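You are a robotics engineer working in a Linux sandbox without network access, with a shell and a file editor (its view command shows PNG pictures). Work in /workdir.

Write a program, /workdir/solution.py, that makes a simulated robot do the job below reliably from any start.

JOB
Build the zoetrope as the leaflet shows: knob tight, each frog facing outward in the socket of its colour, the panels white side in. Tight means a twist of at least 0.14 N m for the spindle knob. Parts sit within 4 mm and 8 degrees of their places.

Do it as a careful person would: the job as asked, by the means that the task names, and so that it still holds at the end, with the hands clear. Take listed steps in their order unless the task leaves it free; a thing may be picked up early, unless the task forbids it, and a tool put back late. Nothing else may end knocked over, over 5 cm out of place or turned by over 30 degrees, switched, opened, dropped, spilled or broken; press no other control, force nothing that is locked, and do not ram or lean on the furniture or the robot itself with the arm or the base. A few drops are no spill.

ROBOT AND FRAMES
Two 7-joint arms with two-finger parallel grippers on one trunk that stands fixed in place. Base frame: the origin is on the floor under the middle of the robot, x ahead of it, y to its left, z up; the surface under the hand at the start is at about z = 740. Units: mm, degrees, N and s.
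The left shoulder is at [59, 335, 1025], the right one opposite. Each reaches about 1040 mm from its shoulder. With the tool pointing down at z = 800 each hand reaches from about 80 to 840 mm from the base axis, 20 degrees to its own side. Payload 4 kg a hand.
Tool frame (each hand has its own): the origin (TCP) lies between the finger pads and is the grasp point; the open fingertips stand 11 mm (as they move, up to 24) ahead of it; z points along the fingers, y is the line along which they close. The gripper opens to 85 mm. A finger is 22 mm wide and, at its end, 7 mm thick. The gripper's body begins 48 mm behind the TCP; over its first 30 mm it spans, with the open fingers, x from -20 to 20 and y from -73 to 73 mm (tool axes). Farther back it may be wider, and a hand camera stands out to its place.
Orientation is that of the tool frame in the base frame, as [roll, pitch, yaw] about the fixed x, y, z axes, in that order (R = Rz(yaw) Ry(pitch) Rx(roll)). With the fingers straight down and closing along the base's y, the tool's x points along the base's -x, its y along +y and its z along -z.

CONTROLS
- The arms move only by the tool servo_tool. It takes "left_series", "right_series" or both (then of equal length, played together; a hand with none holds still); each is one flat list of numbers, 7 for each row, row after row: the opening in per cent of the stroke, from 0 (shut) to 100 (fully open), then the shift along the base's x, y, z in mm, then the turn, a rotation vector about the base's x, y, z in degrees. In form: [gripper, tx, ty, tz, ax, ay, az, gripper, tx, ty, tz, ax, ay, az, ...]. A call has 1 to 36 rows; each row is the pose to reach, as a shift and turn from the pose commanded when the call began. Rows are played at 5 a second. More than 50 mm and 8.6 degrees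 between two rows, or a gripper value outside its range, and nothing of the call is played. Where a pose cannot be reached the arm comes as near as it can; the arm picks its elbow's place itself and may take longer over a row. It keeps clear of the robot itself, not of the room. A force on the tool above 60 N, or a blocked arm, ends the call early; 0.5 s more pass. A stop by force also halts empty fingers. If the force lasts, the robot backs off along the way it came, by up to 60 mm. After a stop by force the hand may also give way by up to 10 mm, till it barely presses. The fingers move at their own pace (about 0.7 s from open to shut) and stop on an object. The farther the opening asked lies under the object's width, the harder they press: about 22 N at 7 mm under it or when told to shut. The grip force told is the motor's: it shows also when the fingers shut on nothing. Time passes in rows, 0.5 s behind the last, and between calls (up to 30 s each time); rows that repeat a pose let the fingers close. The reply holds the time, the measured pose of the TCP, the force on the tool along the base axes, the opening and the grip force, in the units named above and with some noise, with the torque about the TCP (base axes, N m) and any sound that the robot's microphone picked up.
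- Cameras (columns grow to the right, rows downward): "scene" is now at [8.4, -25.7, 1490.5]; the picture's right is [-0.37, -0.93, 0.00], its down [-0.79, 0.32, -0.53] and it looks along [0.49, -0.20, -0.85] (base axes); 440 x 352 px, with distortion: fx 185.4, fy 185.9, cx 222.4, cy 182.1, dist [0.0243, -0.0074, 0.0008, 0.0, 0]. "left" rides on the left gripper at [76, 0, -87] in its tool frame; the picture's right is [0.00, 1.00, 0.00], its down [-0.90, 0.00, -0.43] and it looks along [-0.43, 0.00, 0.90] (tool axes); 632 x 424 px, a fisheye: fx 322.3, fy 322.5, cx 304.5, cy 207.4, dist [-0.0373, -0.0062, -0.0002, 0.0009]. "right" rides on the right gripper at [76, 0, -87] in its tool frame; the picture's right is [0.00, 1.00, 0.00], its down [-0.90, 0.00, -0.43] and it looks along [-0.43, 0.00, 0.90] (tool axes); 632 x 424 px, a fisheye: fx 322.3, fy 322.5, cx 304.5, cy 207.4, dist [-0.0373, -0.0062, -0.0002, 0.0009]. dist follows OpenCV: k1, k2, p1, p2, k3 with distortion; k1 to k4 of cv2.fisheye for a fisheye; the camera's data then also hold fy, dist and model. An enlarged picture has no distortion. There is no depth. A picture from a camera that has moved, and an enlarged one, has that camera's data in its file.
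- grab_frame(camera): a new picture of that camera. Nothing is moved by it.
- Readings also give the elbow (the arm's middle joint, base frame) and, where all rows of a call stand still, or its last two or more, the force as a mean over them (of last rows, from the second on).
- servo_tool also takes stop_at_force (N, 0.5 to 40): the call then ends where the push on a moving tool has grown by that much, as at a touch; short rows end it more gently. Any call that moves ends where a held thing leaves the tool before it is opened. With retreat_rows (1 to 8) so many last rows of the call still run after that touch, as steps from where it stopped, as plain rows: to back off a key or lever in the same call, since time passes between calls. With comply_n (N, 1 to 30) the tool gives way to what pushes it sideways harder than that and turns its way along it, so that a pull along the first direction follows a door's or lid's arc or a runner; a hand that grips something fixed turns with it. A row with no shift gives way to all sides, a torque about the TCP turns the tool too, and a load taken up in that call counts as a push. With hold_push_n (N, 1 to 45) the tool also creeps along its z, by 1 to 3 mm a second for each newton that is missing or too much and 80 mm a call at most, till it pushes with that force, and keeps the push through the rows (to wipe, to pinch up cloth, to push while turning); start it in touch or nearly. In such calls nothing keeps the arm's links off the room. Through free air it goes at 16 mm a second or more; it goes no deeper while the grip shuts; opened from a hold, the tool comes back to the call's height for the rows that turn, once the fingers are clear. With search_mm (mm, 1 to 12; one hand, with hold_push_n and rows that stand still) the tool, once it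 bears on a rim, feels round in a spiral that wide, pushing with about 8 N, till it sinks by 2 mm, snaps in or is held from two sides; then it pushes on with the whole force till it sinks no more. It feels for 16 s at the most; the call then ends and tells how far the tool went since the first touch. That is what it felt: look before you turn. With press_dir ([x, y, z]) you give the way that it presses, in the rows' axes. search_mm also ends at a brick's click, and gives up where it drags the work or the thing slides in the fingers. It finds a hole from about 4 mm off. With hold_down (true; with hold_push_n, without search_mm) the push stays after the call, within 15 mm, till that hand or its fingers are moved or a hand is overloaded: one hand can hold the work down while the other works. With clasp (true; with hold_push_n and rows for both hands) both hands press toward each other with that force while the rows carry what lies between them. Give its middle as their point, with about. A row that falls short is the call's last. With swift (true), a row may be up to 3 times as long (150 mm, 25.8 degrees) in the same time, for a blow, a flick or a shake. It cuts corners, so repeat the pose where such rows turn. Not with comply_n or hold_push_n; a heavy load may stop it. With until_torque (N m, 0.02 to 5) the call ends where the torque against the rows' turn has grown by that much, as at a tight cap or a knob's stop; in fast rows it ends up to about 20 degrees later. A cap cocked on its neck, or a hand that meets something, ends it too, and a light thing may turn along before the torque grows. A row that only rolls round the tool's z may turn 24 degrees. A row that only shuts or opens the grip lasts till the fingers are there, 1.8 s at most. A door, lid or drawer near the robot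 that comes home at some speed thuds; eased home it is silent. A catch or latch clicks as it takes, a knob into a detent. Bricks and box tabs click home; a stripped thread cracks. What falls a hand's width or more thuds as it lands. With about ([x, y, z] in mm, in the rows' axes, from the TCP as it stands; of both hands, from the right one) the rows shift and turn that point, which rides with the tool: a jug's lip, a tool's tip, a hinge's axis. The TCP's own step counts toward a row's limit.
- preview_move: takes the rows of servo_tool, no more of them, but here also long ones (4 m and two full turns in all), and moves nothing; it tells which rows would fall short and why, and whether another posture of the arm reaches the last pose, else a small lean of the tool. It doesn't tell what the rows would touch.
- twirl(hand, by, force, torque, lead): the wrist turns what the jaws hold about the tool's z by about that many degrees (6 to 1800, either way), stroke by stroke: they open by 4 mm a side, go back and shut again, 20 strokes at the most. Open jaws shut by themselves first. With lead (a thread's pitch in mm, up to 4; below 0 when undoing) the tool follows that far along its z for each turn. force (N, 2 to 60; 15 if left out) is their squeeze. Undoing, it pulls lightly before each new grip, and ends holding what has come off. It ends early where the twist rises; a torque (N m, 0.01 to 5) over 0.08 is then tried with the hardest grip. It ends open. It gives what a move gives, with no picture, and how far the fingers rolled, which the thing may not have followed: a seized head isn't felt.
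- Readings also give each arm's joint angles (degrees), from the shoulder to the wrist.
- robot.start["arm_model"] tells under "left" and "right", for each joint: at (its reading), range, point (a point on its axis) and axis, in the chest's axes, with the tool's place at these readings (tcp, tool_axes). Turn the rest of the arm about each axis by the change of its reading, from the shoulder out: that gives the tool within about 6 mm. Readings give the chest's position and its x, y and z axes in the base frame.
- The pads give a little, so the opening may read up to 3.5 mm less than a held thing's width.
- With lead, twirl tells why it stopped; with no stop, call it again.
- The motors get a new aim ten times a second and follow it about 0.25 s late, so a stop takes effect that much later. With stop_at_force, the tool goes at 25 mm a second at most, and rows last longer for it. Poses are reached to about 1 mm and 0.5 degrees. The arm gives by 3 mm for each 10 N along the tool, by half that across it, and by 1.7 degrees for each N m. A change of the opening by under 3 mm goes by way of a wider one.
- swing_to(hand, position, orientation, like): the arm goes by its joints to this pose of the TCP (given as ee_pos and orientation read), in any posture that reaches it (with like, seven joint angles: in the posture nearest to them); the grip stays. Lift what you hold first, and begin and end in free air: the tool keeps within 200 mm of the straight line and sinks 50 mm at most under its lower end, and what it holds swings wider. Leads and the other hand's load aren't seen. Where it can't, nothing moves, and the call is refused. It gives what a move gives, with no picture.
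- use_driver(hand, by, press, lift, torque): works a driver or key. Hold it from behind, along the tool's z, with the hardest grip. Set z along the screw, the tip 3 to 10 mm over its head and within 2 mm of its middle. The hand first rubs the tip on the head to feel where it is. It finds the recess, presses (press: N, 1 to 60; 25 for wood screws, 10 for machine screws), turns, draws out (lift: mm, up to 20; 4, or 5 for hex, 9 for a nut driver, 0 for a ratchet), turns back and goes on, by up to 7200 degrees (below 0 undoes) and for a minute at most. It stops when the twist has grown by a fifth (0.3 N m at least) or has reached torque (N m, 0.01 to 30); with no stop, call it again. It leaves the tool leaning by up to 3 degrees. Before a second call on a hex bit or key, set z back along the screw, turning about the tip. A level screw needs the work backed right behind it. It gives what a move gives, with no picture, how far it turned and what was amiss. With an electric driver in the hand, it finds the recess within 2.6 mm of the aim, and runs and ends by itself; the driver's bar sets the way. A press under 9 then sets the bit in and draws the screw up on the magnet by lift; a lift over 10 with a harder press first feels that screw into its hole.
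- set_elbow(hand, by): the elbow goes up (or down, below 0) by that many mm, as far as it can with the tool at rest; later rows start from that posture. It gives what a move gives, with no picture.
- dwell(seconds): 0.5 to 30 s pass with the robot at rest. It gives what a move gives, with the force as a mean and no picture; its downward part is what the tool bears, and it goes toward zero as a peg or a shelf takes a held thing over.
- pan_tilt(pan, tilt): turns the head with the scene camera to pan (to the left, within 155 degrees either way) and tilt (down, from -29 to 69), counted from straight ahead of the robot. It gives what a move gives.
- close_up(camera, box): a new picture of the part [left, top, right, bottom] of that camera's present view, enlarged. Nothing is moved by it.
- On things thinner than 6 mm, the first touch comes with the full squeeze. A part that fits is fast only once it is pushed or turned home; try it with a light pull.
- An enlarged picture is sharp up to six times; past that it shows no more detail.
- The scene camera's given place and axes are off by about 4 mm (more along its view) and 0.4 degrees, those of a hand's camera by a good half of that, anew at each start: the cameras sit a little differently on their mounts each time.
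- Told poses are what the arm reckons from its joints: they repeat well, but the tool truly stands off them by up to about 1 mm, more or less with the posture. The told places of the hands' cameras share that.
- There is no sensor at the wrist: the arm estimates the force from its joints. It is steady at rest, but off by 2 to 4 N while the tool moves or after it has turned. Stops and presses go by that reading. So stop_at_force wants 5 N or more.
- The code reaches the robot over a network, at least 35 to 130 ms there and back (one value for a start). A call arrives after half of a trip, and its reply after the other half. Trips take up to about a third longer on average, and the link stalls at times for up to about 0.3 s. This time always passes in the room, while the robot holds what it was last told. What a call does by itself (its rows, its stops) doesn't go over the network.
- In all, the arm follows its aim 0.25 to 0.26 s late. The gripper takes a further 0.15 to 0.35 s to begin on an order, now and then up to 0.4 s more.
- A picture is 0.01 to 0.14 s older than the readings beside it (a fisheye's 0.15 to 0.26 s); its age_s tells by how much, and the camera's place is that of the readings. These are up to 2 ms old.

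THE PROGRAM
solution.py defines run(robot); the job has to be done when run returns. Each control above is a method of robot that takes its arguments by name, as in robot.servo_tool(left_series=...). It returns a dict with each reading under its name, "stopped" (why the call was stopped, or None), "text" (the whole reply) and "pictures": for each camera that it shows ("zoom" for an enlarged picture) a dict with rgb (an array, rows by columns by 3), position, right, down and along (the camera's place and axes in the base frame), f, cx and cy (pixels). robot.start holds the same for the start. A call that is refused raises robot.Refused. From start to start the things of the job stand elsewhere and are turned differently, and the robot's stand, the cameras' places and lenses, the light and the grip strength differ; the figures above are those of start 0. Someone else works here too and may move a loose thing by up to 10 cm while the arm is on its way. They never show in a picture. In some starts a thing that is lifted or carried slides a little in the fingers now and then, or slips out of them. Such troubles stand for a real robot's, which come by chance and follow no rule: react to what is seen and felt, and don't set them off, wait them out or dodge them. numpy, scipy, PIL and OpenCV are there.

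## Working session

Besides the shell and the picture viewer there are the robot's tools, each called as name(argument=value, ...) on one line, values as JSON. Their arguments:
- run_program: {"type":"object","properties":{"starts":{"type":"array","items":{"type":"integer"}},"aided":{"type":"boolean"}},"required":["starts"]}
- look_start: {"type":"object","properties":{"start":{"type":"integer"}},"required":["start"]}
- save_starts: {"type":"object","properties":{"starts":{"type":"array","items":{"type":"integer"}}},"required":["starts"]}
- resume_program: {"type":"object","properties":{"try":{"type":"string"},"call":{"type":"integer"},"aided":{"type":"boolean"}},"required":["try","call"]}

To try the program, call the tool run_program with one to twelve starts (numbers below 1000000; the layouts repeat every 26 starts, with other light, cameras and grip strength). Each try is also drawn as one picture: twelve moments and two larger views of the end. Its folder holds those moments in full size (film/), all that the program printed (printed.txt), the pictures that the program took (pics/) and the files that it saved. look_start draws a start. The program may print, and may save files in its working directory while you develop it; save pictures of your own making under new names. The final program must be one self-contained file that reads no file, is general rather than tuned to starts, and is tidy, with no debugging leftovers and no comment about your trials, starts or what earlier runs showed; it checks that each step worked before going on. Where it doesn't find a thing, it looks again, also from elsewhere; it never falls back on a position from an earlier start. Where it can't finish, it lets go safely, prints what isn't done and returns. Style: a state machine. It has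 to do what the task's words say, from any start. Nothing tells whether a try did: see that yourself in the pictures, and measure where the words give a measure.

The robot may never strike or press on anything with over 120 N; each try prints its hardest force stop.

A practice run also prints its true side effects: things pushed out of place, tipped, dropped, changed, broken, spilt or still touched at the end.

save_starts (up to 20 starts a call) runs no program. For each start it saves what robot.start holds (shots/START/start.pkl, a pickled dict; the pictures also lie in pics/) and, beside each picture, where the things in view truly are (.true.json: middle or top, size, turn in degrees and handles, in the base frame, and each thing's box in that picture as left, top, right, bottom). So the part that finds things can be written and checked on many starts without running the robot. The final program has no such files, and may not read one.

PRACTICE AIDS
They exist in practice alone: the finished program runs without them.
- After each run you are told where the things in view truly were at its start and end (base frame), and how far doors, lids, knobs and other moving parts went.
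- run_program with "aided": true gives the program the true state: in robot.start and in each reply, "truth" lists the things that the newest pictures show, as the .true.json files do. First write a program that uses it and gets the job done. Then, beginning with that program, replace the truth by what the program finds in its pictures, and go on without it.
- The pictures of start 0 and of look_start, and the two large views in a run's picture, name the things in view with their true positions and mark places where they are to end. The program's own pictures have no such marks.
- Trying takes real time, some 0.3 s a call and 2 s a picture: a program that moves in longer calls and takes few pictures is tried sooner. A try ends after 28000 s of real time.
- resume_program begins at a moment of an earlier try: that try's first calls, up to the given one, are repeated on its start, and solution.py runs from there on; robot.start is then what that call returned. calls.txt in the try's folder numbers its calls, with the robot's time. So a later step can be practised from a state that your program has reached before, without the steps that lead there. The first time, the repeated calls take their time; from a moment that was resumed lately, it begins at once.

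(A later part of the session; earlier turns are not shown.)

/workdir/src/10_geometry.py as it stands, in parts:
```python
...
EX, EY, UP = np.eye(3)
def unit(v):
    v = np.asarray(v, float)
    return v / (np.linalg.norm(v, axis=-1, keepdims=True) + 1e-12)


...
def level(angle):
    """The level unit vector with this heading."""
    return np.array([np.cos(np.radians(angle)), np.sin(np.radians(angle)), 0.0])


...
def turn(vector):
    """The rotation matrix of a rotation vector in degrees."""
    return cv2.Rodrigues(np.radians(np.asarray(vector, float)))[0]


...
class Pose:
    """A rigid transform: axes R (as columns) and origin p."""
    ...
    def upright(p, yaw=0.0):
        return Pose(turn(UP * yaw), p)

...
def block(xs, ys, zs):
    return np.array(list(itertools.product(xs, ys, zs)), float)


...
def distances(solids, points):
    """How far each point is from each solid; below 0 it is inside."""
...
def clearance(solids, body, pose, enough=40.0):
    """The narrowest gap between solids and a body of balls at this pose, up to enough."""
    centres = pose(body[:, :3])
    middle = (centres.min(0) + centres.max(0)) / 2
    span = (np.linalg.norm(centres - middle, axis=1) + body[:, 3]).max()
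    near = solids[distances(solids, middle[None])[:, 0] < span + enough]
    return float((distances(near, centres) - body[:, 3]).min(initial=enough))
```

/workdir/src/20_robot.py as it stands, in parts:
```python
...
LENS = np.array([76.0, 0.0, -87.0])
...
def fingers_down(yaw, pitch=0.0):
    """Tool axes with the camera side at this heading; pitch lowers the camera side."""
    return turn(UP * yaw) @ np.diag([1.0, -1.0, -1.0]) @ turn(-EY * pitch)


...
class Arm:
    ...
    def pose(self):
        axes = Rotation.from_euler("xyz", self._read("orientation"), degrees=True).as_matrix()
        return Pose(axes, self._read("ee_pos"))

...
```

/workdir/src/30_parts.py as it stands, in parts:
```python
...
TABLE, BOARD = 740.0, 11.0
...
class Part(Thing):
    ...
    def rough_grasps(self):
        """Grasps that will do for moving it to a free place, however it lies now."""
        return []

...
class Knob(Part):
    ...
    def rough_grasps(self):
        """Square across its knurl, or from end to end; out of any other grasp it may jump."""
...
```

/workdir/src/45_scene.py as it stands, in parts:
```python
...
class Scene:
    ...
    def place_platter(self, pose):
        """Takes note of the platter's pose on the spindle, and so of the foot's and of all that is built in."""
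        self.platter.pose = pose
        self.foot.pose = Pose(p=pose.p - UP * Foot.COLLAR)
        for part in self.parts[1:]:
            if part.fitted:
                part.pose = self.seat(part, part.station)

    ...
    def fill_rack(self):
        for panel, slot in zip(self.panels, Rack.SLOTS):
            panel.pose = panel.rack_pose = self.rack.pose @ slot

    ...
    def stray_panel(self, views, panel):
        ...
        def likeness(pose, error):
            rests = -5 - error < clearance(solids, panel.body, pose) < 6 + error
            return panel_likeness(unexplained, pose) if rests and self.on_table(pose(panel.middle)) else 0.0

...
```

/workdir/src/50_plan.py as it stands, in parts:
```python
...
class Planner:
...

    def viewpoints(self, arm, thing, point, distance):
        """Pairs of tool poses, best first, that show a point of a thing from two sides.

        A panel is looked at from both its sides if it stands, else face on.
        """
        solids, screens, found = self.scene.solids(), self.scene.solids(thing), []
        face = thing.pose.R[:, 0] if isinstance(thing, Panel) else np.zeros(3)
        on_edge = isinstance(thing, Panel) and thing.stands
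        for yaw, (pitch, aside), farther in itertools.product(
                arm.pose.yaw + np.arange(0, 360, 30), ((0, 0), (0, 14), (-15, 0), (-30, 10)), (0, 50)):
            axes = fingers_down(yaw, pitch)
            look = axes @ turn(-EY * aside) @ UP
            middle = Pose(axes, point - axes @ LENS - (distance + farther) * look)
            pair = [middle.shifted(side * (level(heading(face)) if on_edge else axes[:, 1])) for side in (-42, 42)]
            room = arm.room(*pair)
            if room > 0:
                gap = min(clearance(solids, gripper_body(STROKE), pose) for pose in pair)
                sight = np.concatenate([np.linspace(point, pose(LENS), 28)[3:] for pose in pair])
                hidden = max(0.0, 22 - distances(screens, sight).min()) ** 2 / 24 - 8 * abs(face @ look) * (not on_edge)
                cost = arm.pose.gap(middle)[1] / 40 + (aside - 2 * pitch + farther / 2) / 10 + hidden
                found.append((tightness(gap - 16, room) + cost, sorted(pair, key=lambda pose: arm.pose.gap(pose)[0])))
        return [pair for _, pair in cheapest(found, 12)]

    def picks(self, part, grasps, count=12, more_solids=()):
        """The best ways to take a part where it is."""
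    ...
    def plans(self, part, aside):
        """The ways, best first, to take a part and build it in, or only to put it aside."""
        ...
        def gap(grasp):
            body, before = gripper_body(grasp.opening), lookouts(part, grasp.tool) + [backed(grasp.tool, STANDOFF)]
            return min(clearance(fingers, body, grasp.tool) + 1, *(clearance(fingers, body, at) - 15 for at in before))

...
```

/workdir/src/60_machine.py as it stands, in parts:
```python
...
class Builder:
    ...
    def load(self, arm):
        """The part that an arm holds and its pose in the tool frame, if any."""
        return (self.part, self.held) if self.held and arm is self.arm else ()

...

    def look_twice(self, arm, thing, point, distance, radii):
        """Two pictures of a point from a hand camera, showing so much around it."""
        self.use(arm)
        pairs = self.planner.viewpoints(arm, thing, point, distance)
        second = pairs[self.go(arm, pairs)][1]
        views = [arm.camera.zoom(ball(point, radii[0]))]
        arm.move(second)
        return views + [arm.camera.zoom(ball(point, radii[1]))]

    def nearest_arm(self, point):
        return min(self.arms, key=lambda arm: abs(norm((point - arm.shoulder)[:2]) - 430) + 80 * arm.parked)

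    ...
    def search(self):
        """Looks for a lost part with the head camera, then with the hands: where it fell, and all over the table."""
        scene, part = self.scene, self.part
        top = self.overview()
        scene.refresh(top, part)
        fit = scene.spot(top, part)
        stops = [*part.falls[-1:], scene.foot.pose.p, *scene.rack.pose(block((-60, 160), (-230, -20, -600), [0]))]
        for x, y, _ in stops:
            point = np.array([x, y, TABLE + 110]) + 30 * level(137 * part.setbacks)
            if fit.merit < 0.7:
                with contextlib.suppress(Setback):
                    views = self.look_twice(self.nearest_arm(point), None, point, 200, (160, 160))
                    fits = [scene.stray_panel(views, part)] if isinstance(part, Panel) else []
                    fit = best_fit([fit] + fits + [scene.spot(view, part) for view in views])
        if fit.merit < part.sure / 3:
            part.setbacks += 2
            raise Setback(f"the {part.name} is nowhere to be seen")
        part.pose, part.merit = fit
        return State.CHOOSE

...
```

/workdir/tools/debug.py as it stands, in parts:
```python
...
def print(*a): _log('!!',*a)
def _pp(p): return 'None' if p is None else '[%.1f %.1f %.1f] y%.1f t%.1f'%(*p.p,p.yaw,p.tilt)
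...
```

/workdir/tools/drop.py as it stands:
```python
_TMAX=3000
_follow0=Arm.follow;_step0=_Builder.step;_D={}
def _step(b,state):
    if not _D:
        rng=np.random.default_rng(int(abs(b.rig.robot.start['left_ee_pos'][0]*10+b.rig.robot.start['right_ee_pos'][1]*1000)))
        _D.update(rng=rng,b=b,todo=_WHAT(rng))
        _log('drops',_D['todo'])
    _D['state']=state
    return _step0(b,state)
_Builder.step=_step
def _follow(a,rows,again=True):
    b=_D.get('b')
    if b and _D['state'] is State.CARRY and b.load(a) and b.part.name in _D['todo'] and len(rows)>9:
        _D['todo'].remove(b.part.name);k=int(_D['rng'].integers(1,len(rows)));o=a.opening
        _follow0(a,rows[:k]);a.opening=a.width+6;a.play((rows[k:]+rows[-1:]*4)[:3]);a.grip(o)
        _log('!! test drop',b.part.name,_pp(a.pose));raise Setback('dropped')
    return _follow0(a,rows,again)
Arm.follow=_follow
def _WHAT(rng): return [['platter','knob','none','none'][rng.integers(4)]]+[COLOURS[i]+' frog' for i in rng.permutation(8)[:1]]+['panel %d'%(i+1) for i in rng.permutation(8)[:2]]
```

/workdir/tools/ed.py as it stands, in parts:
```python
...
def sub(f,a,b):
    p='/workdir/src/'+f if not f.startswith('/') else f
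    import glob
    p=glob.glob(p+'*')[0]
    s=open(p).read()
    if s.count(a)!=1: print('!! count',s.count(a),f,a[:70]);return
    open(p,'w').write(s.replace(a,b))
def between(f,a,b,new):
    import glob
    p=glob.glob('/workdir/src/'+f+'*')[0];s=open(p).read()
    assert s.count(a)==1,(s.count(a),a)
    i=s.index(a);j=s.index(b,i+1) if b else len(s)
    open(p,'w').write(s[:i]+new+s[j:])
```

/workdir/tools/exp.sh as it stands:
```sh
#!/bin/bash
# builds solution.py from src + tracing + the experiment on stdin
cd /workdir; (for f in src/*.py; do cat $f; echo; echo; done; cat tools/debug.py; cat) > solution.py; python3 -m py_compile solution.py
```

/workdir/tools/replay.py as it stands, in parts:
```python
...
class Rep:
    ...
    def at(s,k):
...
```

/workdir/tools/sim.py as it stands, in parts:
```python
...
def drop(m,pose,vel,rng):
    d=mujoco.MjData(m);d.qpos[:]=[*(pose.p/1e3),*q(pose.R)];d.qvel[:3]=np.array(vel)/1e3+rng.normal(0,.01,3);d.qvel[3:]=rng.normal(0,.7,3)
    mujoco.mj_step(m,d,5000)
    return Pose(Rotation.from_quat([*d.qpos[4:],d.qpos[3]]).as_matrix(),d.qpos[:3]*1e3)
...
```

```bash
cd /workdir; ls runs | tail -2; cut -c1-220 runs/$(ls runs | tail -1)/trace.txt | head -60
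```

```text
027_start125
028_start108
  #1 pic left
  #2 pic right
  #3 pic scene
== 0 PLAN panel 1 left t0 w4 [705.9 127.3 742.6] y-132.9 t89.2 m0.71 
== 1 DRAG panel 1 left t0 w4 [705.9 127.3 742.6] y-132.9 t89.2 m0.71 
  #5 t1589.5 servo l [709.3,102.5,819.4] [179.6,1.2,34.3] F[0.3,0.1,0.9] T-0.06 w0.0 q[8,70,-41,36,37,81,-65]  
  #6 t1591.3 servo l [709.2,102.5,819.5] [179.6,1.2,34.3] F[0.2,0.1,0.7] T-0.05 w28.1 q[8,70,-41,36,37,81,-65]  
  #7 t1594.1 servo l [709.2,101.6,776.8] [179.6,1.2,34.8] F[-1.8,0.0,-1.5] T-0.07 w28.1 q[8,72,-39,38,37,77,-67] {'stop_at_force': 8} 
  #8 t1597.4 servo l [708.7,101.8,768.2] [179.7,1.2,34.8] F[0.9,1.2,0.7] T0.22 w28.1 q[8,73,-39,38,37,76,-67] {'stop_at_force': 6} {'stopped': 'stopped in row 14 (left hand): the force on the tool changed by as much as w
  #9 t1599.2 servo l [680.8,100.7,767.8] [179.5,0.9,34.7] F[3.1,-0.6,7.2] T0.09 w28.3 q[6,69,-38,50,37,70,-71] {'hold_push_n': 8} 
  #10 t1601.0 servo l [679.2,102.1,812.0] [179.8,1.4,34.7] F[1.6,0.2,0.7] T0.06 w28.1 q[6,66,-39,48,35,75,-70]  
  #11 t1602.0 servo l [680.5,101.6,817.1] [179.5,1.0,34.7] F[2.0,0.3,0.2] T0.01 w28.1 q[6,65,-39,48,35,75,-70]  
== 2 CHOOSE panel 1 left t1602.0 w27 [675.9 127.3 742.6] y-132.9 t89.2 m0.71 
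== 3 LOCATE panel 1 left t1602.0 w27 [675.9 127.3 742.6] y-132.9 t89.2 m0.71 
  #13 t1605.6 servo l [593.8,69.0,942.6] [179.9,0.0,34.8] F[1.8,1.3,0.1] T0.23 w28.1 q[8,49,-41,59,30,80,-79]  
  #14 pic left
  #15 t1607.1 servo l [641.2,-0.9,942.0] [-179.8,-0.3,34.8] F[0.8,0.2,-1.0] T0.16 w28.1 q[21,61,-39,31,34,93,-75]  
  #16 pic left
!! locate: the panel 1 is not where it was
== 4 RECOVER panel 1 left t1607.1 w42 [533.4 188.6 776.3] y-97.3 t98.5 m0.97 
  #17 t1616.4 servo l [641.4,-1.4,991.9] [-179.9,-0.4,34.9] F[2.6,1.8,-0.4] T0.08 w28.1 q[24,61,-38,19,34,102,-71]  
== 5 CHOOSE panel 1 left t1616.4 w48 [533.4 188.6 776.3] y-97.3 t98.5 m0.97 
== 6 LOCATE panel 1 right t1616.4 w49 [533.4 188.6 776.3] y-97.3 t98.5 m0.97 
  #18 t1621.4 servo l [269.6,550.7,1110.1] [179.9,0.2,44.9] F[1.5,-0.8,0.0] T-0.01 w28.1 q[-75,0,-28,95,0,85,2]  
  #20 t1626.3 servo r [508.3,97.0,917.3] [179.9,0.1,14.9] F[-2.3,0.3,0.0] T-0.17 w12.8 q[40,48,-6,55,5,76,-31]  
  #21 pic right
  #22 t1627.8 servo r [487.2,178.0,918.1] [180.0,-0.1,14.9] F[-1.1,-1.4,-0.5] T0.13 w12.8 q[48,56,-5,39,4,84,-36]  
  #23 pic right
== 7 PLAN panel 1 right t1627.8 w65 [529.8 192.4 768.4] y-89.9 t100.2 m0.99 
== 8 PICK panel 1 right t1627.8 w66 [529.8 192.4 768.4] y-89.9 t100.2 m0.99 c41.1 stNone spin0.0
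  #25 t1638.2 servo r [532.4,173.8,829.9] [168.5,4.5,137.0] F[-0.6,-1.2,0.6] T0.29 w12.8 q[38,57,-24,59,31,57,71]  
  #26 t1640.6 servo r [532.3,173.7,829.8] [168.5,4.5,137.0] F[-1.7,-0.3,1.2] T0.3 w85.2 q[38,57,-24,59,31,57,71]  
  #27 pic right
    refit m0.94 d[-1.9  0.3 -0. ] r[ 0.1 -0.3 -0.2] tip [-1.8  0.1  0.5]
  #28 t1642.2 servo r [536.2,173.4,813.6] [168.3,4.8,137.2] F[-0.5,0.6,0.2] T0.27 w85.2 q[38,58,-24,60,31,55,71]  
  #29 t1644.3 servo r [542.1,176.7,784.8] [168.3,4.8,137.2] F[-1.9,1.4,1.2] T0.03 w85.2 q[38,61,-23,59,32,53,71] {'stop_at_force': 8} 
  #30 t1646.5 servo r [545.1,178.1,771.8] [168.4,4.8,137.3] F[1.4,-3.4,2.0] T-0.06 w85.2 q[39,63,-23,58,32,52,71] {'stop_at_force': 8} 
  #31 t1648.8 servo r [545.4,178.2,774.7] [168.6,4.7,137.3] F[0.4,-5.7,6.5] T-0.05 w76.0 q[39,63,-23,57,32,53,72]  
  #32 t1650.4 servo r [545.9,178.4,791.2] [168.5,4.7,137.3] F[-0.4,1.7,-1.5] T-0.09 w76.0 q[38,62,-23,57,31,55,72] {'stop_at_force': 20} 
== 9 OFFER panel 1 right t1650.4 w85 [531.2 191.2 767.9] y-90.3 t99.9 m0.99 
  #34 t1658.4 servo r [644.9,131.8,926.1] [-154.3,6.8,-21.1] F[0.5,1.6,-2.1] T-0.17 w76.0 q[24,56,-14,45,-9,62,-50]  
  #35 t1661.8 servo r [539.4,112.6,914.7] [-179.9,35.0,-89.9] F[-0.5,2.1,-1.3] T-0.08 w76.0 q[22,43,-11,80,-32,44,-98]  
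  #37 t1668.3 servo l [494.1,264.9,1013.4] [-108.5,8.0,-157.7] F[3.2,0.8,1.1] T-1.14 w19.9 q[-56,35,-32,119,-66,61,-117]  
  #38 pic left
  #40 t1669.9 servo l [493.1,297.3,917.8] [-108.4,8.3,-156.8] F[2.8,-1.6,2.6] T-0.88 w19.9 q[-57,50,-28,118,-64,56,-104]  
  #41 pic left
    refit m0.80 d[ 0.7  0.7 -1.2] r[-0.2  0.4  0.5] tip [ 1.7  1.  -0.9]
== 10 TAKE_OVER panel 1 right t1669.9 w111 [539.4 101.2 898.0] y-90.3 t69.2 m0.99 
  #43 t1671.7 servo l [513.9,240.8,951.5] [-108.9,8.7,-157.3] F[2.4,-1.9,1.1] T-0.95 w19.9 q[-51,45,-32,120,-72,52,-105]  
  #44 t1673.1 servo l [513.9,240.8,951.5] [-108.9,8.6,-157.3] F[2.5,-1.9,1.4] T-0.89 w19.9 q[-51,45,-32,120,-72,52,-105]  
  #45 pic left
    refit m0.63 d[ 0.3 -0.1 -0.1] r[ 0.1  0.2 -0. ] tip [ 0.6 -0.2 -0.3]
  #46 t1674.4 servo l [519.4,226.8,945.4] [-109.2,8.2,-157.3] F[3.4,-1.0,0.8] T-1.08 w19.9 q[-49,46,-33,120,-75,50,-104]  
  #47 t1676.6 servo l [531.9,201.3,936.1] [-108.9,8.6,-157.3] F[-0.1,0.1,0.1] T0.05 w19.9 q[-45,48,-34,120,-80,46,-100] {'stop_at_force': 8} 
  #48 t1677.8 servo l [534.6,197.1,934.9] [-109.2,8.3,-157.9] F[-0.1,-0.1,-0.1] T0.1 w19.9 q[-44,48,-34,119,-79,46,-101] {'stop_at_force': 8} 
  #49 t1679.8 servo l [534.5,197.0,935.0] [-109.1,8.3,-157.4] F[0.1,-0.1,0.1] T-0.1 w4.0 q[-44,48,-34,120,-80,46,-101]  
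  #50 t1681.6 servo r [539.3,113.5,914.6] [-180.0,35.0,-89.9] F[-0.4,1.1,-0.8] T-0.04 w85.2 q[22,43,-11,79,-32,44,-98]  
  #51 t1684.6 servo r [540.0,55.3,996.6] [-180.0,35.0,-89.9] F[-2.0,1.5,-1.0] T-0.22 w85.2 q[17,34,-10,79,-31,55,-99]  
== 11 CARRY panel 1 left t1684.6 w132 [538.7 101.1 898.2] y-90.3 t69.2 m0.99 
  #52 t1689.2 servo r [269.1,-549.3,1110.0] [180.0,0.2,-45.2] F[0.9,3.6,-1.2] T-0.18 w85.2 q[-27,-1,18,96,0,85,0]  
```

```bash
cd /workdir/tools; cat > /tmp/e.py <<'E'
from ed import *
between('50','''    def viewpoints(self''','''            axes = fingers_down(yaw, pitch)
            look''','''    def viewpoints(self, arm, thing, point, distance, face):
        """Pairs of tool poses, best first, that show a point of a thing from two sides, and a face with this normal.

        A panel is looked at from both its sides if it stands, else face on.
        """
        solids, screens, found = self.scene.solids(), self.scene.solids(thing), []
        face = thing.pose.R[:, 0] if isinstance(thing, Panel) else face
        on_edge = isinstance(thing, Panel) and thing.stands
        for yaw, (pitch, aside), farther in itertools.product(
                arm.pose.yaw + np.arange(0, 360, 30), ((0, 0), (0, 14), (-15, 0), (-30, 10), (25, 14)), (0, 50)):
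''')
sub('50','''                hidden = max(0.0, 22 - distances(screens, sight).min()) ** 2 / 24 - 8 * abs(face @ look) * (not on_edge)
                cost = arm.pose.gap(middle)[1] / 40 + (aside - 2 * pitch + farther / 2) / 10 + hidden
''','''                hidden = max(0.0, 22 - distances(screens, sight).min()) ** 2 / 24 * bool(thing)
                glancing = 24 * max(0.0, 0.6 - abs(face @ look)) * (not on_edge)
                cost = arm.pose.gap(middle)[1] / 40 + (aside + 2 * abs(pitch) + farther / 2) / 10 + hidden + glancing
''')
sub('60','''    def look_twice(self, arm, thing, point, distance, radii):''','''    def look_twice(self, arm, thing, point, distance, radii, face=UP):''')
sub('60','''viewpoints(arm, thing, point, distance)''','''viewpoints(arm, thing, point, distance, face)''')
between('60','''        stops = [*part.falls[-1:]''','''                    fits = [scene.stray''','''        bearing = 137 * part.setbacks
        likely = itertools.product([*part.falls[-1:], scene.foot.pose.p], (UP, level(bearing), level(bearing + 90)))
        all_over = itertools.product(scene.rack.pose(block((-60, 160), (-230, -20, -600), [0])), [UP])
        for (x, y, _), face in itertools.chain(likely, all_over):
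            point = np.array([x, y, TABLE + 80]) + 30 * level(bearing)
            if fit.merit < 0.7:
                with contextlib.suppress(Setback):
                    views = self.look_twice(self.nearest_arm(point), None, point, 230, (180, 180), face)
''')
sub('45','''            rests = -5 - error < clearance(solids, panel.body, pose) < 6 + error
''','''            in_slot = 6 * (abs(pose.R[2, 2]) > 0.9)
            rests = -5 - in_slot - error < clearance(solids, panel.body, pose) < 6 + error
''')
E
PYTHONPATH=$PYTHONPATH:. python3 /tmp/e.py; cat ed.py; sed -n '/def search/,/def locate/p' ../src/60_machine.py; sed -n '/def viewpoints/,/def picks/p' ../src/50_plan.py; cat sim.py | head -50
```

```text
import sys
def sub(f,a,b):
    p='/workdir/src/'+f if not f.startswith('/') else f
    import glob
    p=glob.glob(p+'*')[0]
    s=open(p).read()
    if s.count(a)!=1: print('!! count',s.count(a),f,a[:70]);return
    open(p,'w').write(s.replace(a,b))
def between(f,a,b,new):
    import glob
    p=glob.glob('/workdir/src/'+f+'*')[0];s=open(p).read()
    assert s.count(a)==1,(s.count(a),a)
    i=s.index(a);j=s.index(b,i+1) if b else len(s)
    open(p,'w').write(s[:i]+new+s[j:])
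    def search(self):
        """Looks for a lost part with the head camera, then with the hands: where it fell, and all over the table."""
        scene, part = self.scene, self.part
        top = self.overview()
        scene.refresh(top, part)
        fit = scene.spot(top, part)
        bearing = 137 * part.setbacks
        likely = itertools.product([*part.falls[-1:], scene.foot.pose.p], (UP, level(bearing), level(bearing + 90)))
        all_over = itertools.product(scene.rack.pose(block((-60, 160), (-230, -20, -600), [0])), [UP])
        for (x, y, _), face in itertools.chain(likely, all_over):
            point = np.array([x, y, TABLE + 80]) + 30 * level(bearing)
            if fit.merit < 0.7:
                with contextlib.suppress(Setback):
                    views = self.look_twice(self.nearest_arm(point), None, point, 230, (180, 180), face)
                    fits = [scene.stray_panel(views, part)] if isinstance(part, Panel) else []
                    fit = best_fit([fit] + fits + [scene.spot(view, part) for view in views])
        if fit.merit < part.sure / 3:
            part.setbacks += 2
            raise Setback(f"the {part.name} is nowhere to be seen")
        part.pose, part.merit = fit
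        return State.CHOOSE

    def locate(self):
    def viewpoints(self, arm, thing, point, distance, face):
        """Pairs of tool poses, best first, that show a point of a thing from two sides, and a face with this normal.

        A panel is looked at from both its sides if it stands, else face on.
        """
        solids, screens, found = self.scene.solids(), self.scene.solids(thing), []
        face = thing.pose.R[:, 0] if isinstance(thing, Panel) else face
        on_edge = isinstance(thing, Panel) and thing.stands
        for yaw, (pitch, aside), farther in itertools.product(
                arm.pose.yaw + np.arange(0, 360, 30), ((0, 0), (0, 14), (-15, 0), (-30, 10), (25, 14)), (0, 50)):
            axes = fingers_down(yaw, pitch)
            look = axes @ turn(-EY * aside) @ UP
            middle = Pose(axes, point - axes @ LENS - (distance + farther) * look)
            pair = [middle.shifted(side * (level(heading(face)) if on_edge else axes[:, 1])) for side in (-42, 42)]
            room = arm.room(*pair)
            if room > 0:
                gap = min(clearance(solids, gripper_body(STROKE), pose) for pose in pair)
                sight = np.concatenate([np.linspace(point, pose(LENS), 28)[3:] for pose in pair])
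                hidden = max(0.0, 22 - distances(screens, sight).min()) ** 2 / 24 * bool(thing)
                glancing = 24 * max(0.0, 0.6 - abs(face @ look)) * (not on_edge)
                cost = arm.pose.gap(middle)[1] / 40 + (aside + 2 * abs(pitch) + farther / 2) / 10 + hidden + glancing
                found.append((tightness(gap - 16, room) + cost, sorted(pair, key=lambda pose: arm.pose.gap(pose)[0])))
        return [pair for _, pair in cheapest(found, 12)]

    def picks(self, part, grasps, count=12, more_solids=()):
"""own little drop model, built from the solution's own solids: gives plausible rest poses for dropped parts"""
from replay import *
import mujoco,lib,io
lib._LOG=io.StringIO()
def q(R): x=Rotation.from_matrix(R).as_quat();return [x[3],*x[:3]]
def J(v): return ' '.join('%.6f'%a for a in np.ravel(v))
def model(scene,part):
    g=[]
    x,y,_=scene.rack.pose.p
    S=np.r_[solid((x-205,x+490),(y-995,y+205),(TABLE-100,TABLE)),scene.solids(part)[1:]]
    for s in S:
        R=s[:9].reshape(3,3);h=s[12:15]/1e3
        if s[15]>=s[12]-1e-6 and s[15]>0: g.append(f'<geom type="cylinder" size="{h[0]} {h[2]}" pos="{J(s[9:12]/1e3)}" quat="{J(q(R))}"/>')
        else: g.append(f'<geom type="box" size="{J(h)}" pos="{J(s[9:12]/1e3)}" quat="{J(q(R))}"/>')
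    clouds=part.clouds
    meshes=''.join(f'<mesh name="m{i}" vertex="{J(c[::1+len(c)//130]/1e3)}"/>' for i,c in enumerate(clouds))
    body=''.join(f'<geom type="mesh" mesh="m{i}"/>' for i in range(len(clouds)))
    if isinstance(part,Panel): meshes='';body='<geom type="box" size=".002 .038 .05" pos="0 0 .05"/>'
    return mujoco.MjModel.from_xml_string(f'<mujoco><option timestep="0.0005" cone="elliptic"/><default><geom friction="0.6 0.002 0.0002" condim="6" solref="0.003 0.6"/></default><asset>{meshes}</asset><worldbody>{"".join(g)}<body><freejoint/>{body}</body></worldbody></mujoco>')
def drop(m,pose,vel,rng):
    d=mujoco.MjData(m);d.qpos[:]=[*(pose.p/1e3),*q(pose.R)];d.qvel[:3]=np.array(vel)/1e3+rng.normal(0,.01,3);d.qvel[3:]=rng.normal(0,.7,3)
    mujoco.mj_step(m,d,5000)
    return Pose(Rotation.from_quat([*d.qpos[4:],d.qpos[3]]).as_matrix(),d.qpos[:3]*1e3)
if __name__=='__main__':
    rng=np.random.default_rng(0);out=[]
    for run,s in [(22,int(d.split('start')[1])) for d in glob.glob('/workdir/runs/022_*')]+[(21,int(d.split('start')[1])) for d in glob.glob('/workdir/runs/021_*')]:
        R=Rep(run,s)
        for k,(name,n,sn) in enumerate(R.snaps[:-1]):
            if name!='CARRY' or R.snaps[k-1][0]!='PICK' or R.snaps[k+1][0]!='INSERT' or sn['part']=='platter': continue
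            try: b,st=R.at(k)
            except Exception as e: print(run,s,k,e);break
            got=[]
            def go(arm,courses,again=True):
                if arm is b.arm: got.append(b.planner.route(arm,courses[0][0],*b.load(arm)))
                raise End('x')
            b.go=go;b.use=lambda a:0
            try: b.step(st)
            except End: pass
            if not got or not got[0]: continue
            rows=[b.arm.pose]+got[0]+got[0][-1:];m=model(b.scene,b.part)
            for _ in range(4):
                i=int(rng.integers(len(rows)-1));P=drop(m,rows[i]@b.held,(rows[i+1].p-rows[i].p)*5,rng)
                out.append(dict(key=(run,s,k),name=b.part.name,pose=(P.R,P.p),f=i/len(rows)))
    pickle.dump(out,open('/tmp/drops.pkl','wb'));print(len(out))
```

```bash
cd /workdir/tools; cat > /tmp/e.py <<'E'
from ed import *
sub('50','** 2 / 24 * bool(thing)','** 2 / (24 if thing else 80)')
sub('50','''        on_edge = isinstance(thing, Panel) and thing.stands
''','''        on_edge = isinstance(thing, Panel) and thing.stands and len(thing.misses) % 2 == 0
''')
sub('50','''if it stands, else face on.''','''if it stands; else, or if that was in vain, face on.''')
sub('/workdir/tools/drop.py',"[['platter','knob','none','none'][rng.integers(4)]]","[['platter','knob','knob','knob','none','none'][rng.integers(6)]]")
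sub('/workdir/tools/drop.py',"rng.permutation(8)[:2]]","rng.permutation(8)[:3]]")
E
PYTHONPATH=$PYTHONPATH:. python3 /tmp/e.py
cat > /tmp/e.py <<'E'
from replay import *; import lib; from lib import _pp,_U; lib._log=lambda *a:None
L=pickle.load(open('/tmp/s105.pkl','rb'));R=Rep(26,105);b,s=R.at(L[0][0]);sc=b.scene
for pt in ([529,-50,820],sc.rack.pose((-133,0,80)),sc.rack.pose((20,0,80))):
  pt=np.array(pt,float);arm=b.nearest_arm(pt)
  for face in (UP,level(137),level(227)):
    t=time.time();pr=b.planner.viewpoints(arm,None,pt,230,face)
    print(pt,arm.side,len(pr),_pp(pr[0][0]),unit(pt-(pr[0][0](LENS)+pr[0][1](LENS))/2),'%.1f'%(time.time()-t))
# knob of 119
R=Rep(24,89);b,s=R.at(8);sc=b.scene;k=sc.knob;k.pose=Pose(*pickle.load(open('/tmp/k119.pkl','rb')))
sc.rack.pose=Pose.upright((555,160,740));sc.fill_rack();sc.platter.fitted=True;sc.place_platter(Pose.upright((591,-201,772),0));sc.board.pose=Pose.upright((540,-640,740));sc.leaflet.pose=Pose.upright((760,-150,740))
for f in sc.frogs: f.pose=None
sc.frogs[3].pose=Pose.upright((428,-176,740),-154);sc.frogs[4].pose=Pose.upright((405,-308,740),-58)
t=time.time()
for p in b.planner.plans(k,False)[:5]: print(p.way,p.arm.side,'%.1f'%p.cost,_pp(k.pose@p.grasp.tool),p.grasp[1:],p.grasp.tool.R[2])
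print(time.time()-t)
f=sc.frogs[0];f.pose=Pose(turn(EX*100),(480,-400,752));t=time.time()
for p in b.planner.picks(f,f.rough_grasps())[:4]: print('%.1f'%p.cost,_pp(f.pose@p.grasp.tool),p.grasp[1:],p.grasp.tool.R[:,1])
print(time.time()-t)
E
PYTHONPATH=$PYTHONPATH:. python3 /tmp/e.py; awk 'length>120 {print FILENAME": "FNR}' ../src/*.py
```

```text
[529. -50. 820.] left 12 [506.8 -9.0 956.2] y-125.7 t180.0 [ 0.1  0.2 -1. ] 0.1
[529. -50. 820.] left 12 [482.3 -48.7 956.2] y-65.7 t180.0 [-0.1  0.2 -1. ] 0.1
[529. -50. 820.] left 12 [506.8 -9.0 956.2] y-125.7 t180.0 [ 0.1  0.2 -1. ] 0.1
[423.6 310.9 820. ] left 12 [354.0 362.9 963.0] y-65.7 t180.0 [ 0.  0. -1.] 0.1
[423.6 310.9 820. ] left 12 [401.4 258.0 952.0] y-65.7 t155.0 [-0.3  0.6 -0.8] 0.1
[423.6 310.9 820. ] left 12 [434.8 254.6 952.0] y-125.7 t155.0 [ 0.4  0.5 -0.8] 0.1
[576.6 310.1 820. ] left 12 [507.0 362.1 963.0] y-65.7 t180.0 [ 0.  0. -1.] 0.1
[576.6 310.1 820. ] left 12 [554.4 257.2 952.0] y-65.7 t155.0 [-0.3  0.6 -0.8] 0.1
[576.6 310.1 820. ] left 12 [587.8 253.9 952.0] y-125.7 t155.0 [ 0.4  0.5 -0.8] 0.1
Way.HANDED left 36.3 [402.6 -237.2 772.0] y174.6 t177.3 (29, 15.4, 0.0, 4.5, 0.0) [-1.  0. -0.]
Way.HANDED left 36.3 [402.6 -237.2 772.0] y-5.4 t177.3 (29, 15.4, 0.0, 4.5, 0.0) [ 1.  0. -0.]
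Way.HANDED right 38.3 [402.6 -237.2 772.0] y-5.4 t177.3 (29, 15.4, 0.0, 4.5, 0.0) [ 1.  0. -0.]
Way.HANDED right 41.4 [402.6 -237.2 772.0] y174.6 t177.3 (29, 15.4, 0.0, 4.5, 0.0) [-1.  0. -0.]
0.019536972045898438
17.3 [481.6 -426.0 768.2] y135.0 t180.0 (42, 30, np.float64(11.62137045966665), 10, 0.0) [ 0.7 -0.1 -0.7]
17.3 [481.6 -426.0 768.2] y-45.0 t180.0 (42, 30, np.float64(11.62137045966665), 10, 0.0) [-0.7  0.1  0.7]
17.3 [481.6 -426.0 771.2] y135.0 t180.0 (42, 30, np.float64(14.62137045966665), 10, 0.0) [ 0.7 -0.1 -0.7]
17.3 [481.6 -426.0 771.2] y-45.0 t180.0 (42, 30, np.float64(14.62137045966665), 10, 0.0) [-0.7  0.1  0.7]
1.1124417781829834
```

```bash
cd /workdir/tools; python3 - <<'E'
from ed import *
sub('50','(24 if thing else 80)','(24 if thing else 160)')
E
sed -i 's/for p in b.planner.plans(k,False)\[:5\]/for p in b.planner.picks(k,k.rough_grasps())[:8]/' /tmp/e.py; PYTHONPATH=$PYTHONPATH:. python3 /tmp/e.py | head -18; ./exp.sh < drop.py; cp -r ../src ../backup/src_029
```

```text
[529. -50. 820.] left 12 [459.4 2.0 963.0] y-65.7 t180.0 [ 0.  0. -1.] 0.1
[529. -50. 820.] left 12 [482.3 -48.7 956.2] y-65.7 t180.0 [-0.1  0.2 -1. ] 0.1
[529. -50. 820.] left 12 [472.1 -57.2 952.0] y-125.7 t155.0 [ 0.4  0.5 -0.8] 0.1
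[423.6 310.9 820. ] left 12 [354.0 362.9 963.0] y-65.7 t180.0 [ 0.  0. -1.] 0.1
[423.6 310.9 820. ] left 12 [401.4 258.0 952.0] y-65.7 t155.0 [-0.3  0.6 -0.8] 0.1
[423.6 310.9 820. ] left 12 [434.8 254.6 952.0] y-125.7 t155.0 [ 0.4  0.5 -0.8] 0.1
[576.6 310.1 820. ] left 12 [507.0 362.1 963.0] y-65.7 t180.0 [ 0.  0. -1.] 0.1
[576.6 310.1 820. ] left 12 [554.4 257.2 952.0] y-65.7 t155.0 [-0.3  0.6 -0.8] 0.1
[576.6 310.1 820. ] left 12 [587.8 253.9 952.0] y-125.7 t155.0 [ 0.4  0.5 -0.8] 0.1
Way.DIRECT left 5.6 [418.9 -238.6 767.9] y-95.5 t177.3 (40.0, 26.0, 0.33333333333333304, 4.5, 0.0) [-0. -1.  0.]
Way.DIRECT left 5.6 [418.9 -238.6 767.9] y84.5 t177.3 (40.0, 26.0, 0.33333333333333304, 4.5, 0.0) [ 0.  1. -0.]
Way.DIRECT left 5.9 [419.0 -238.8 771.9] y-95.5 t177.3 (40.0, 26.0, 4.333333333333333, 4.5, 0.0) [-0. -1.  0.]
Way.DIRECT left 5.9 [419.0 -238.8 771.9] y84.5 t177.3 (40.0, 26.0, 4.333333333333333, 4.5, 0.0) [ 0.  1. -0.]
Way.DIRECT right 7.6 [418.9 -238.6 767.9] y84.5 t177.3 (40.0, 26.0, 0.33333333333333304, 4.5, 0.0) [ 0.  1. -0.]
Way.DIRECT right 7.6 [418.9 -238.6 767.9] y-95.5 t177.3 (40.0, 26.0, 0.33333333333333304, 4.5, 0.0) [-0. -1.  0.]
Way.DIRECT right 7.6 [419.0 -238.8 771.9] y-95.5 t177.3 (40.0, 26.0, 4.333333333333333, 4.5, 0.0) [-0. -1.  0.]
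Way.DIRECT right 7.6 [419.0 -238.8 771.9] y84.5 t177.3 (40.0, 26.0, 4.333333333333333, 4.5, 0.0) [ 0.  1. -0.]
0.3216700553894043
```

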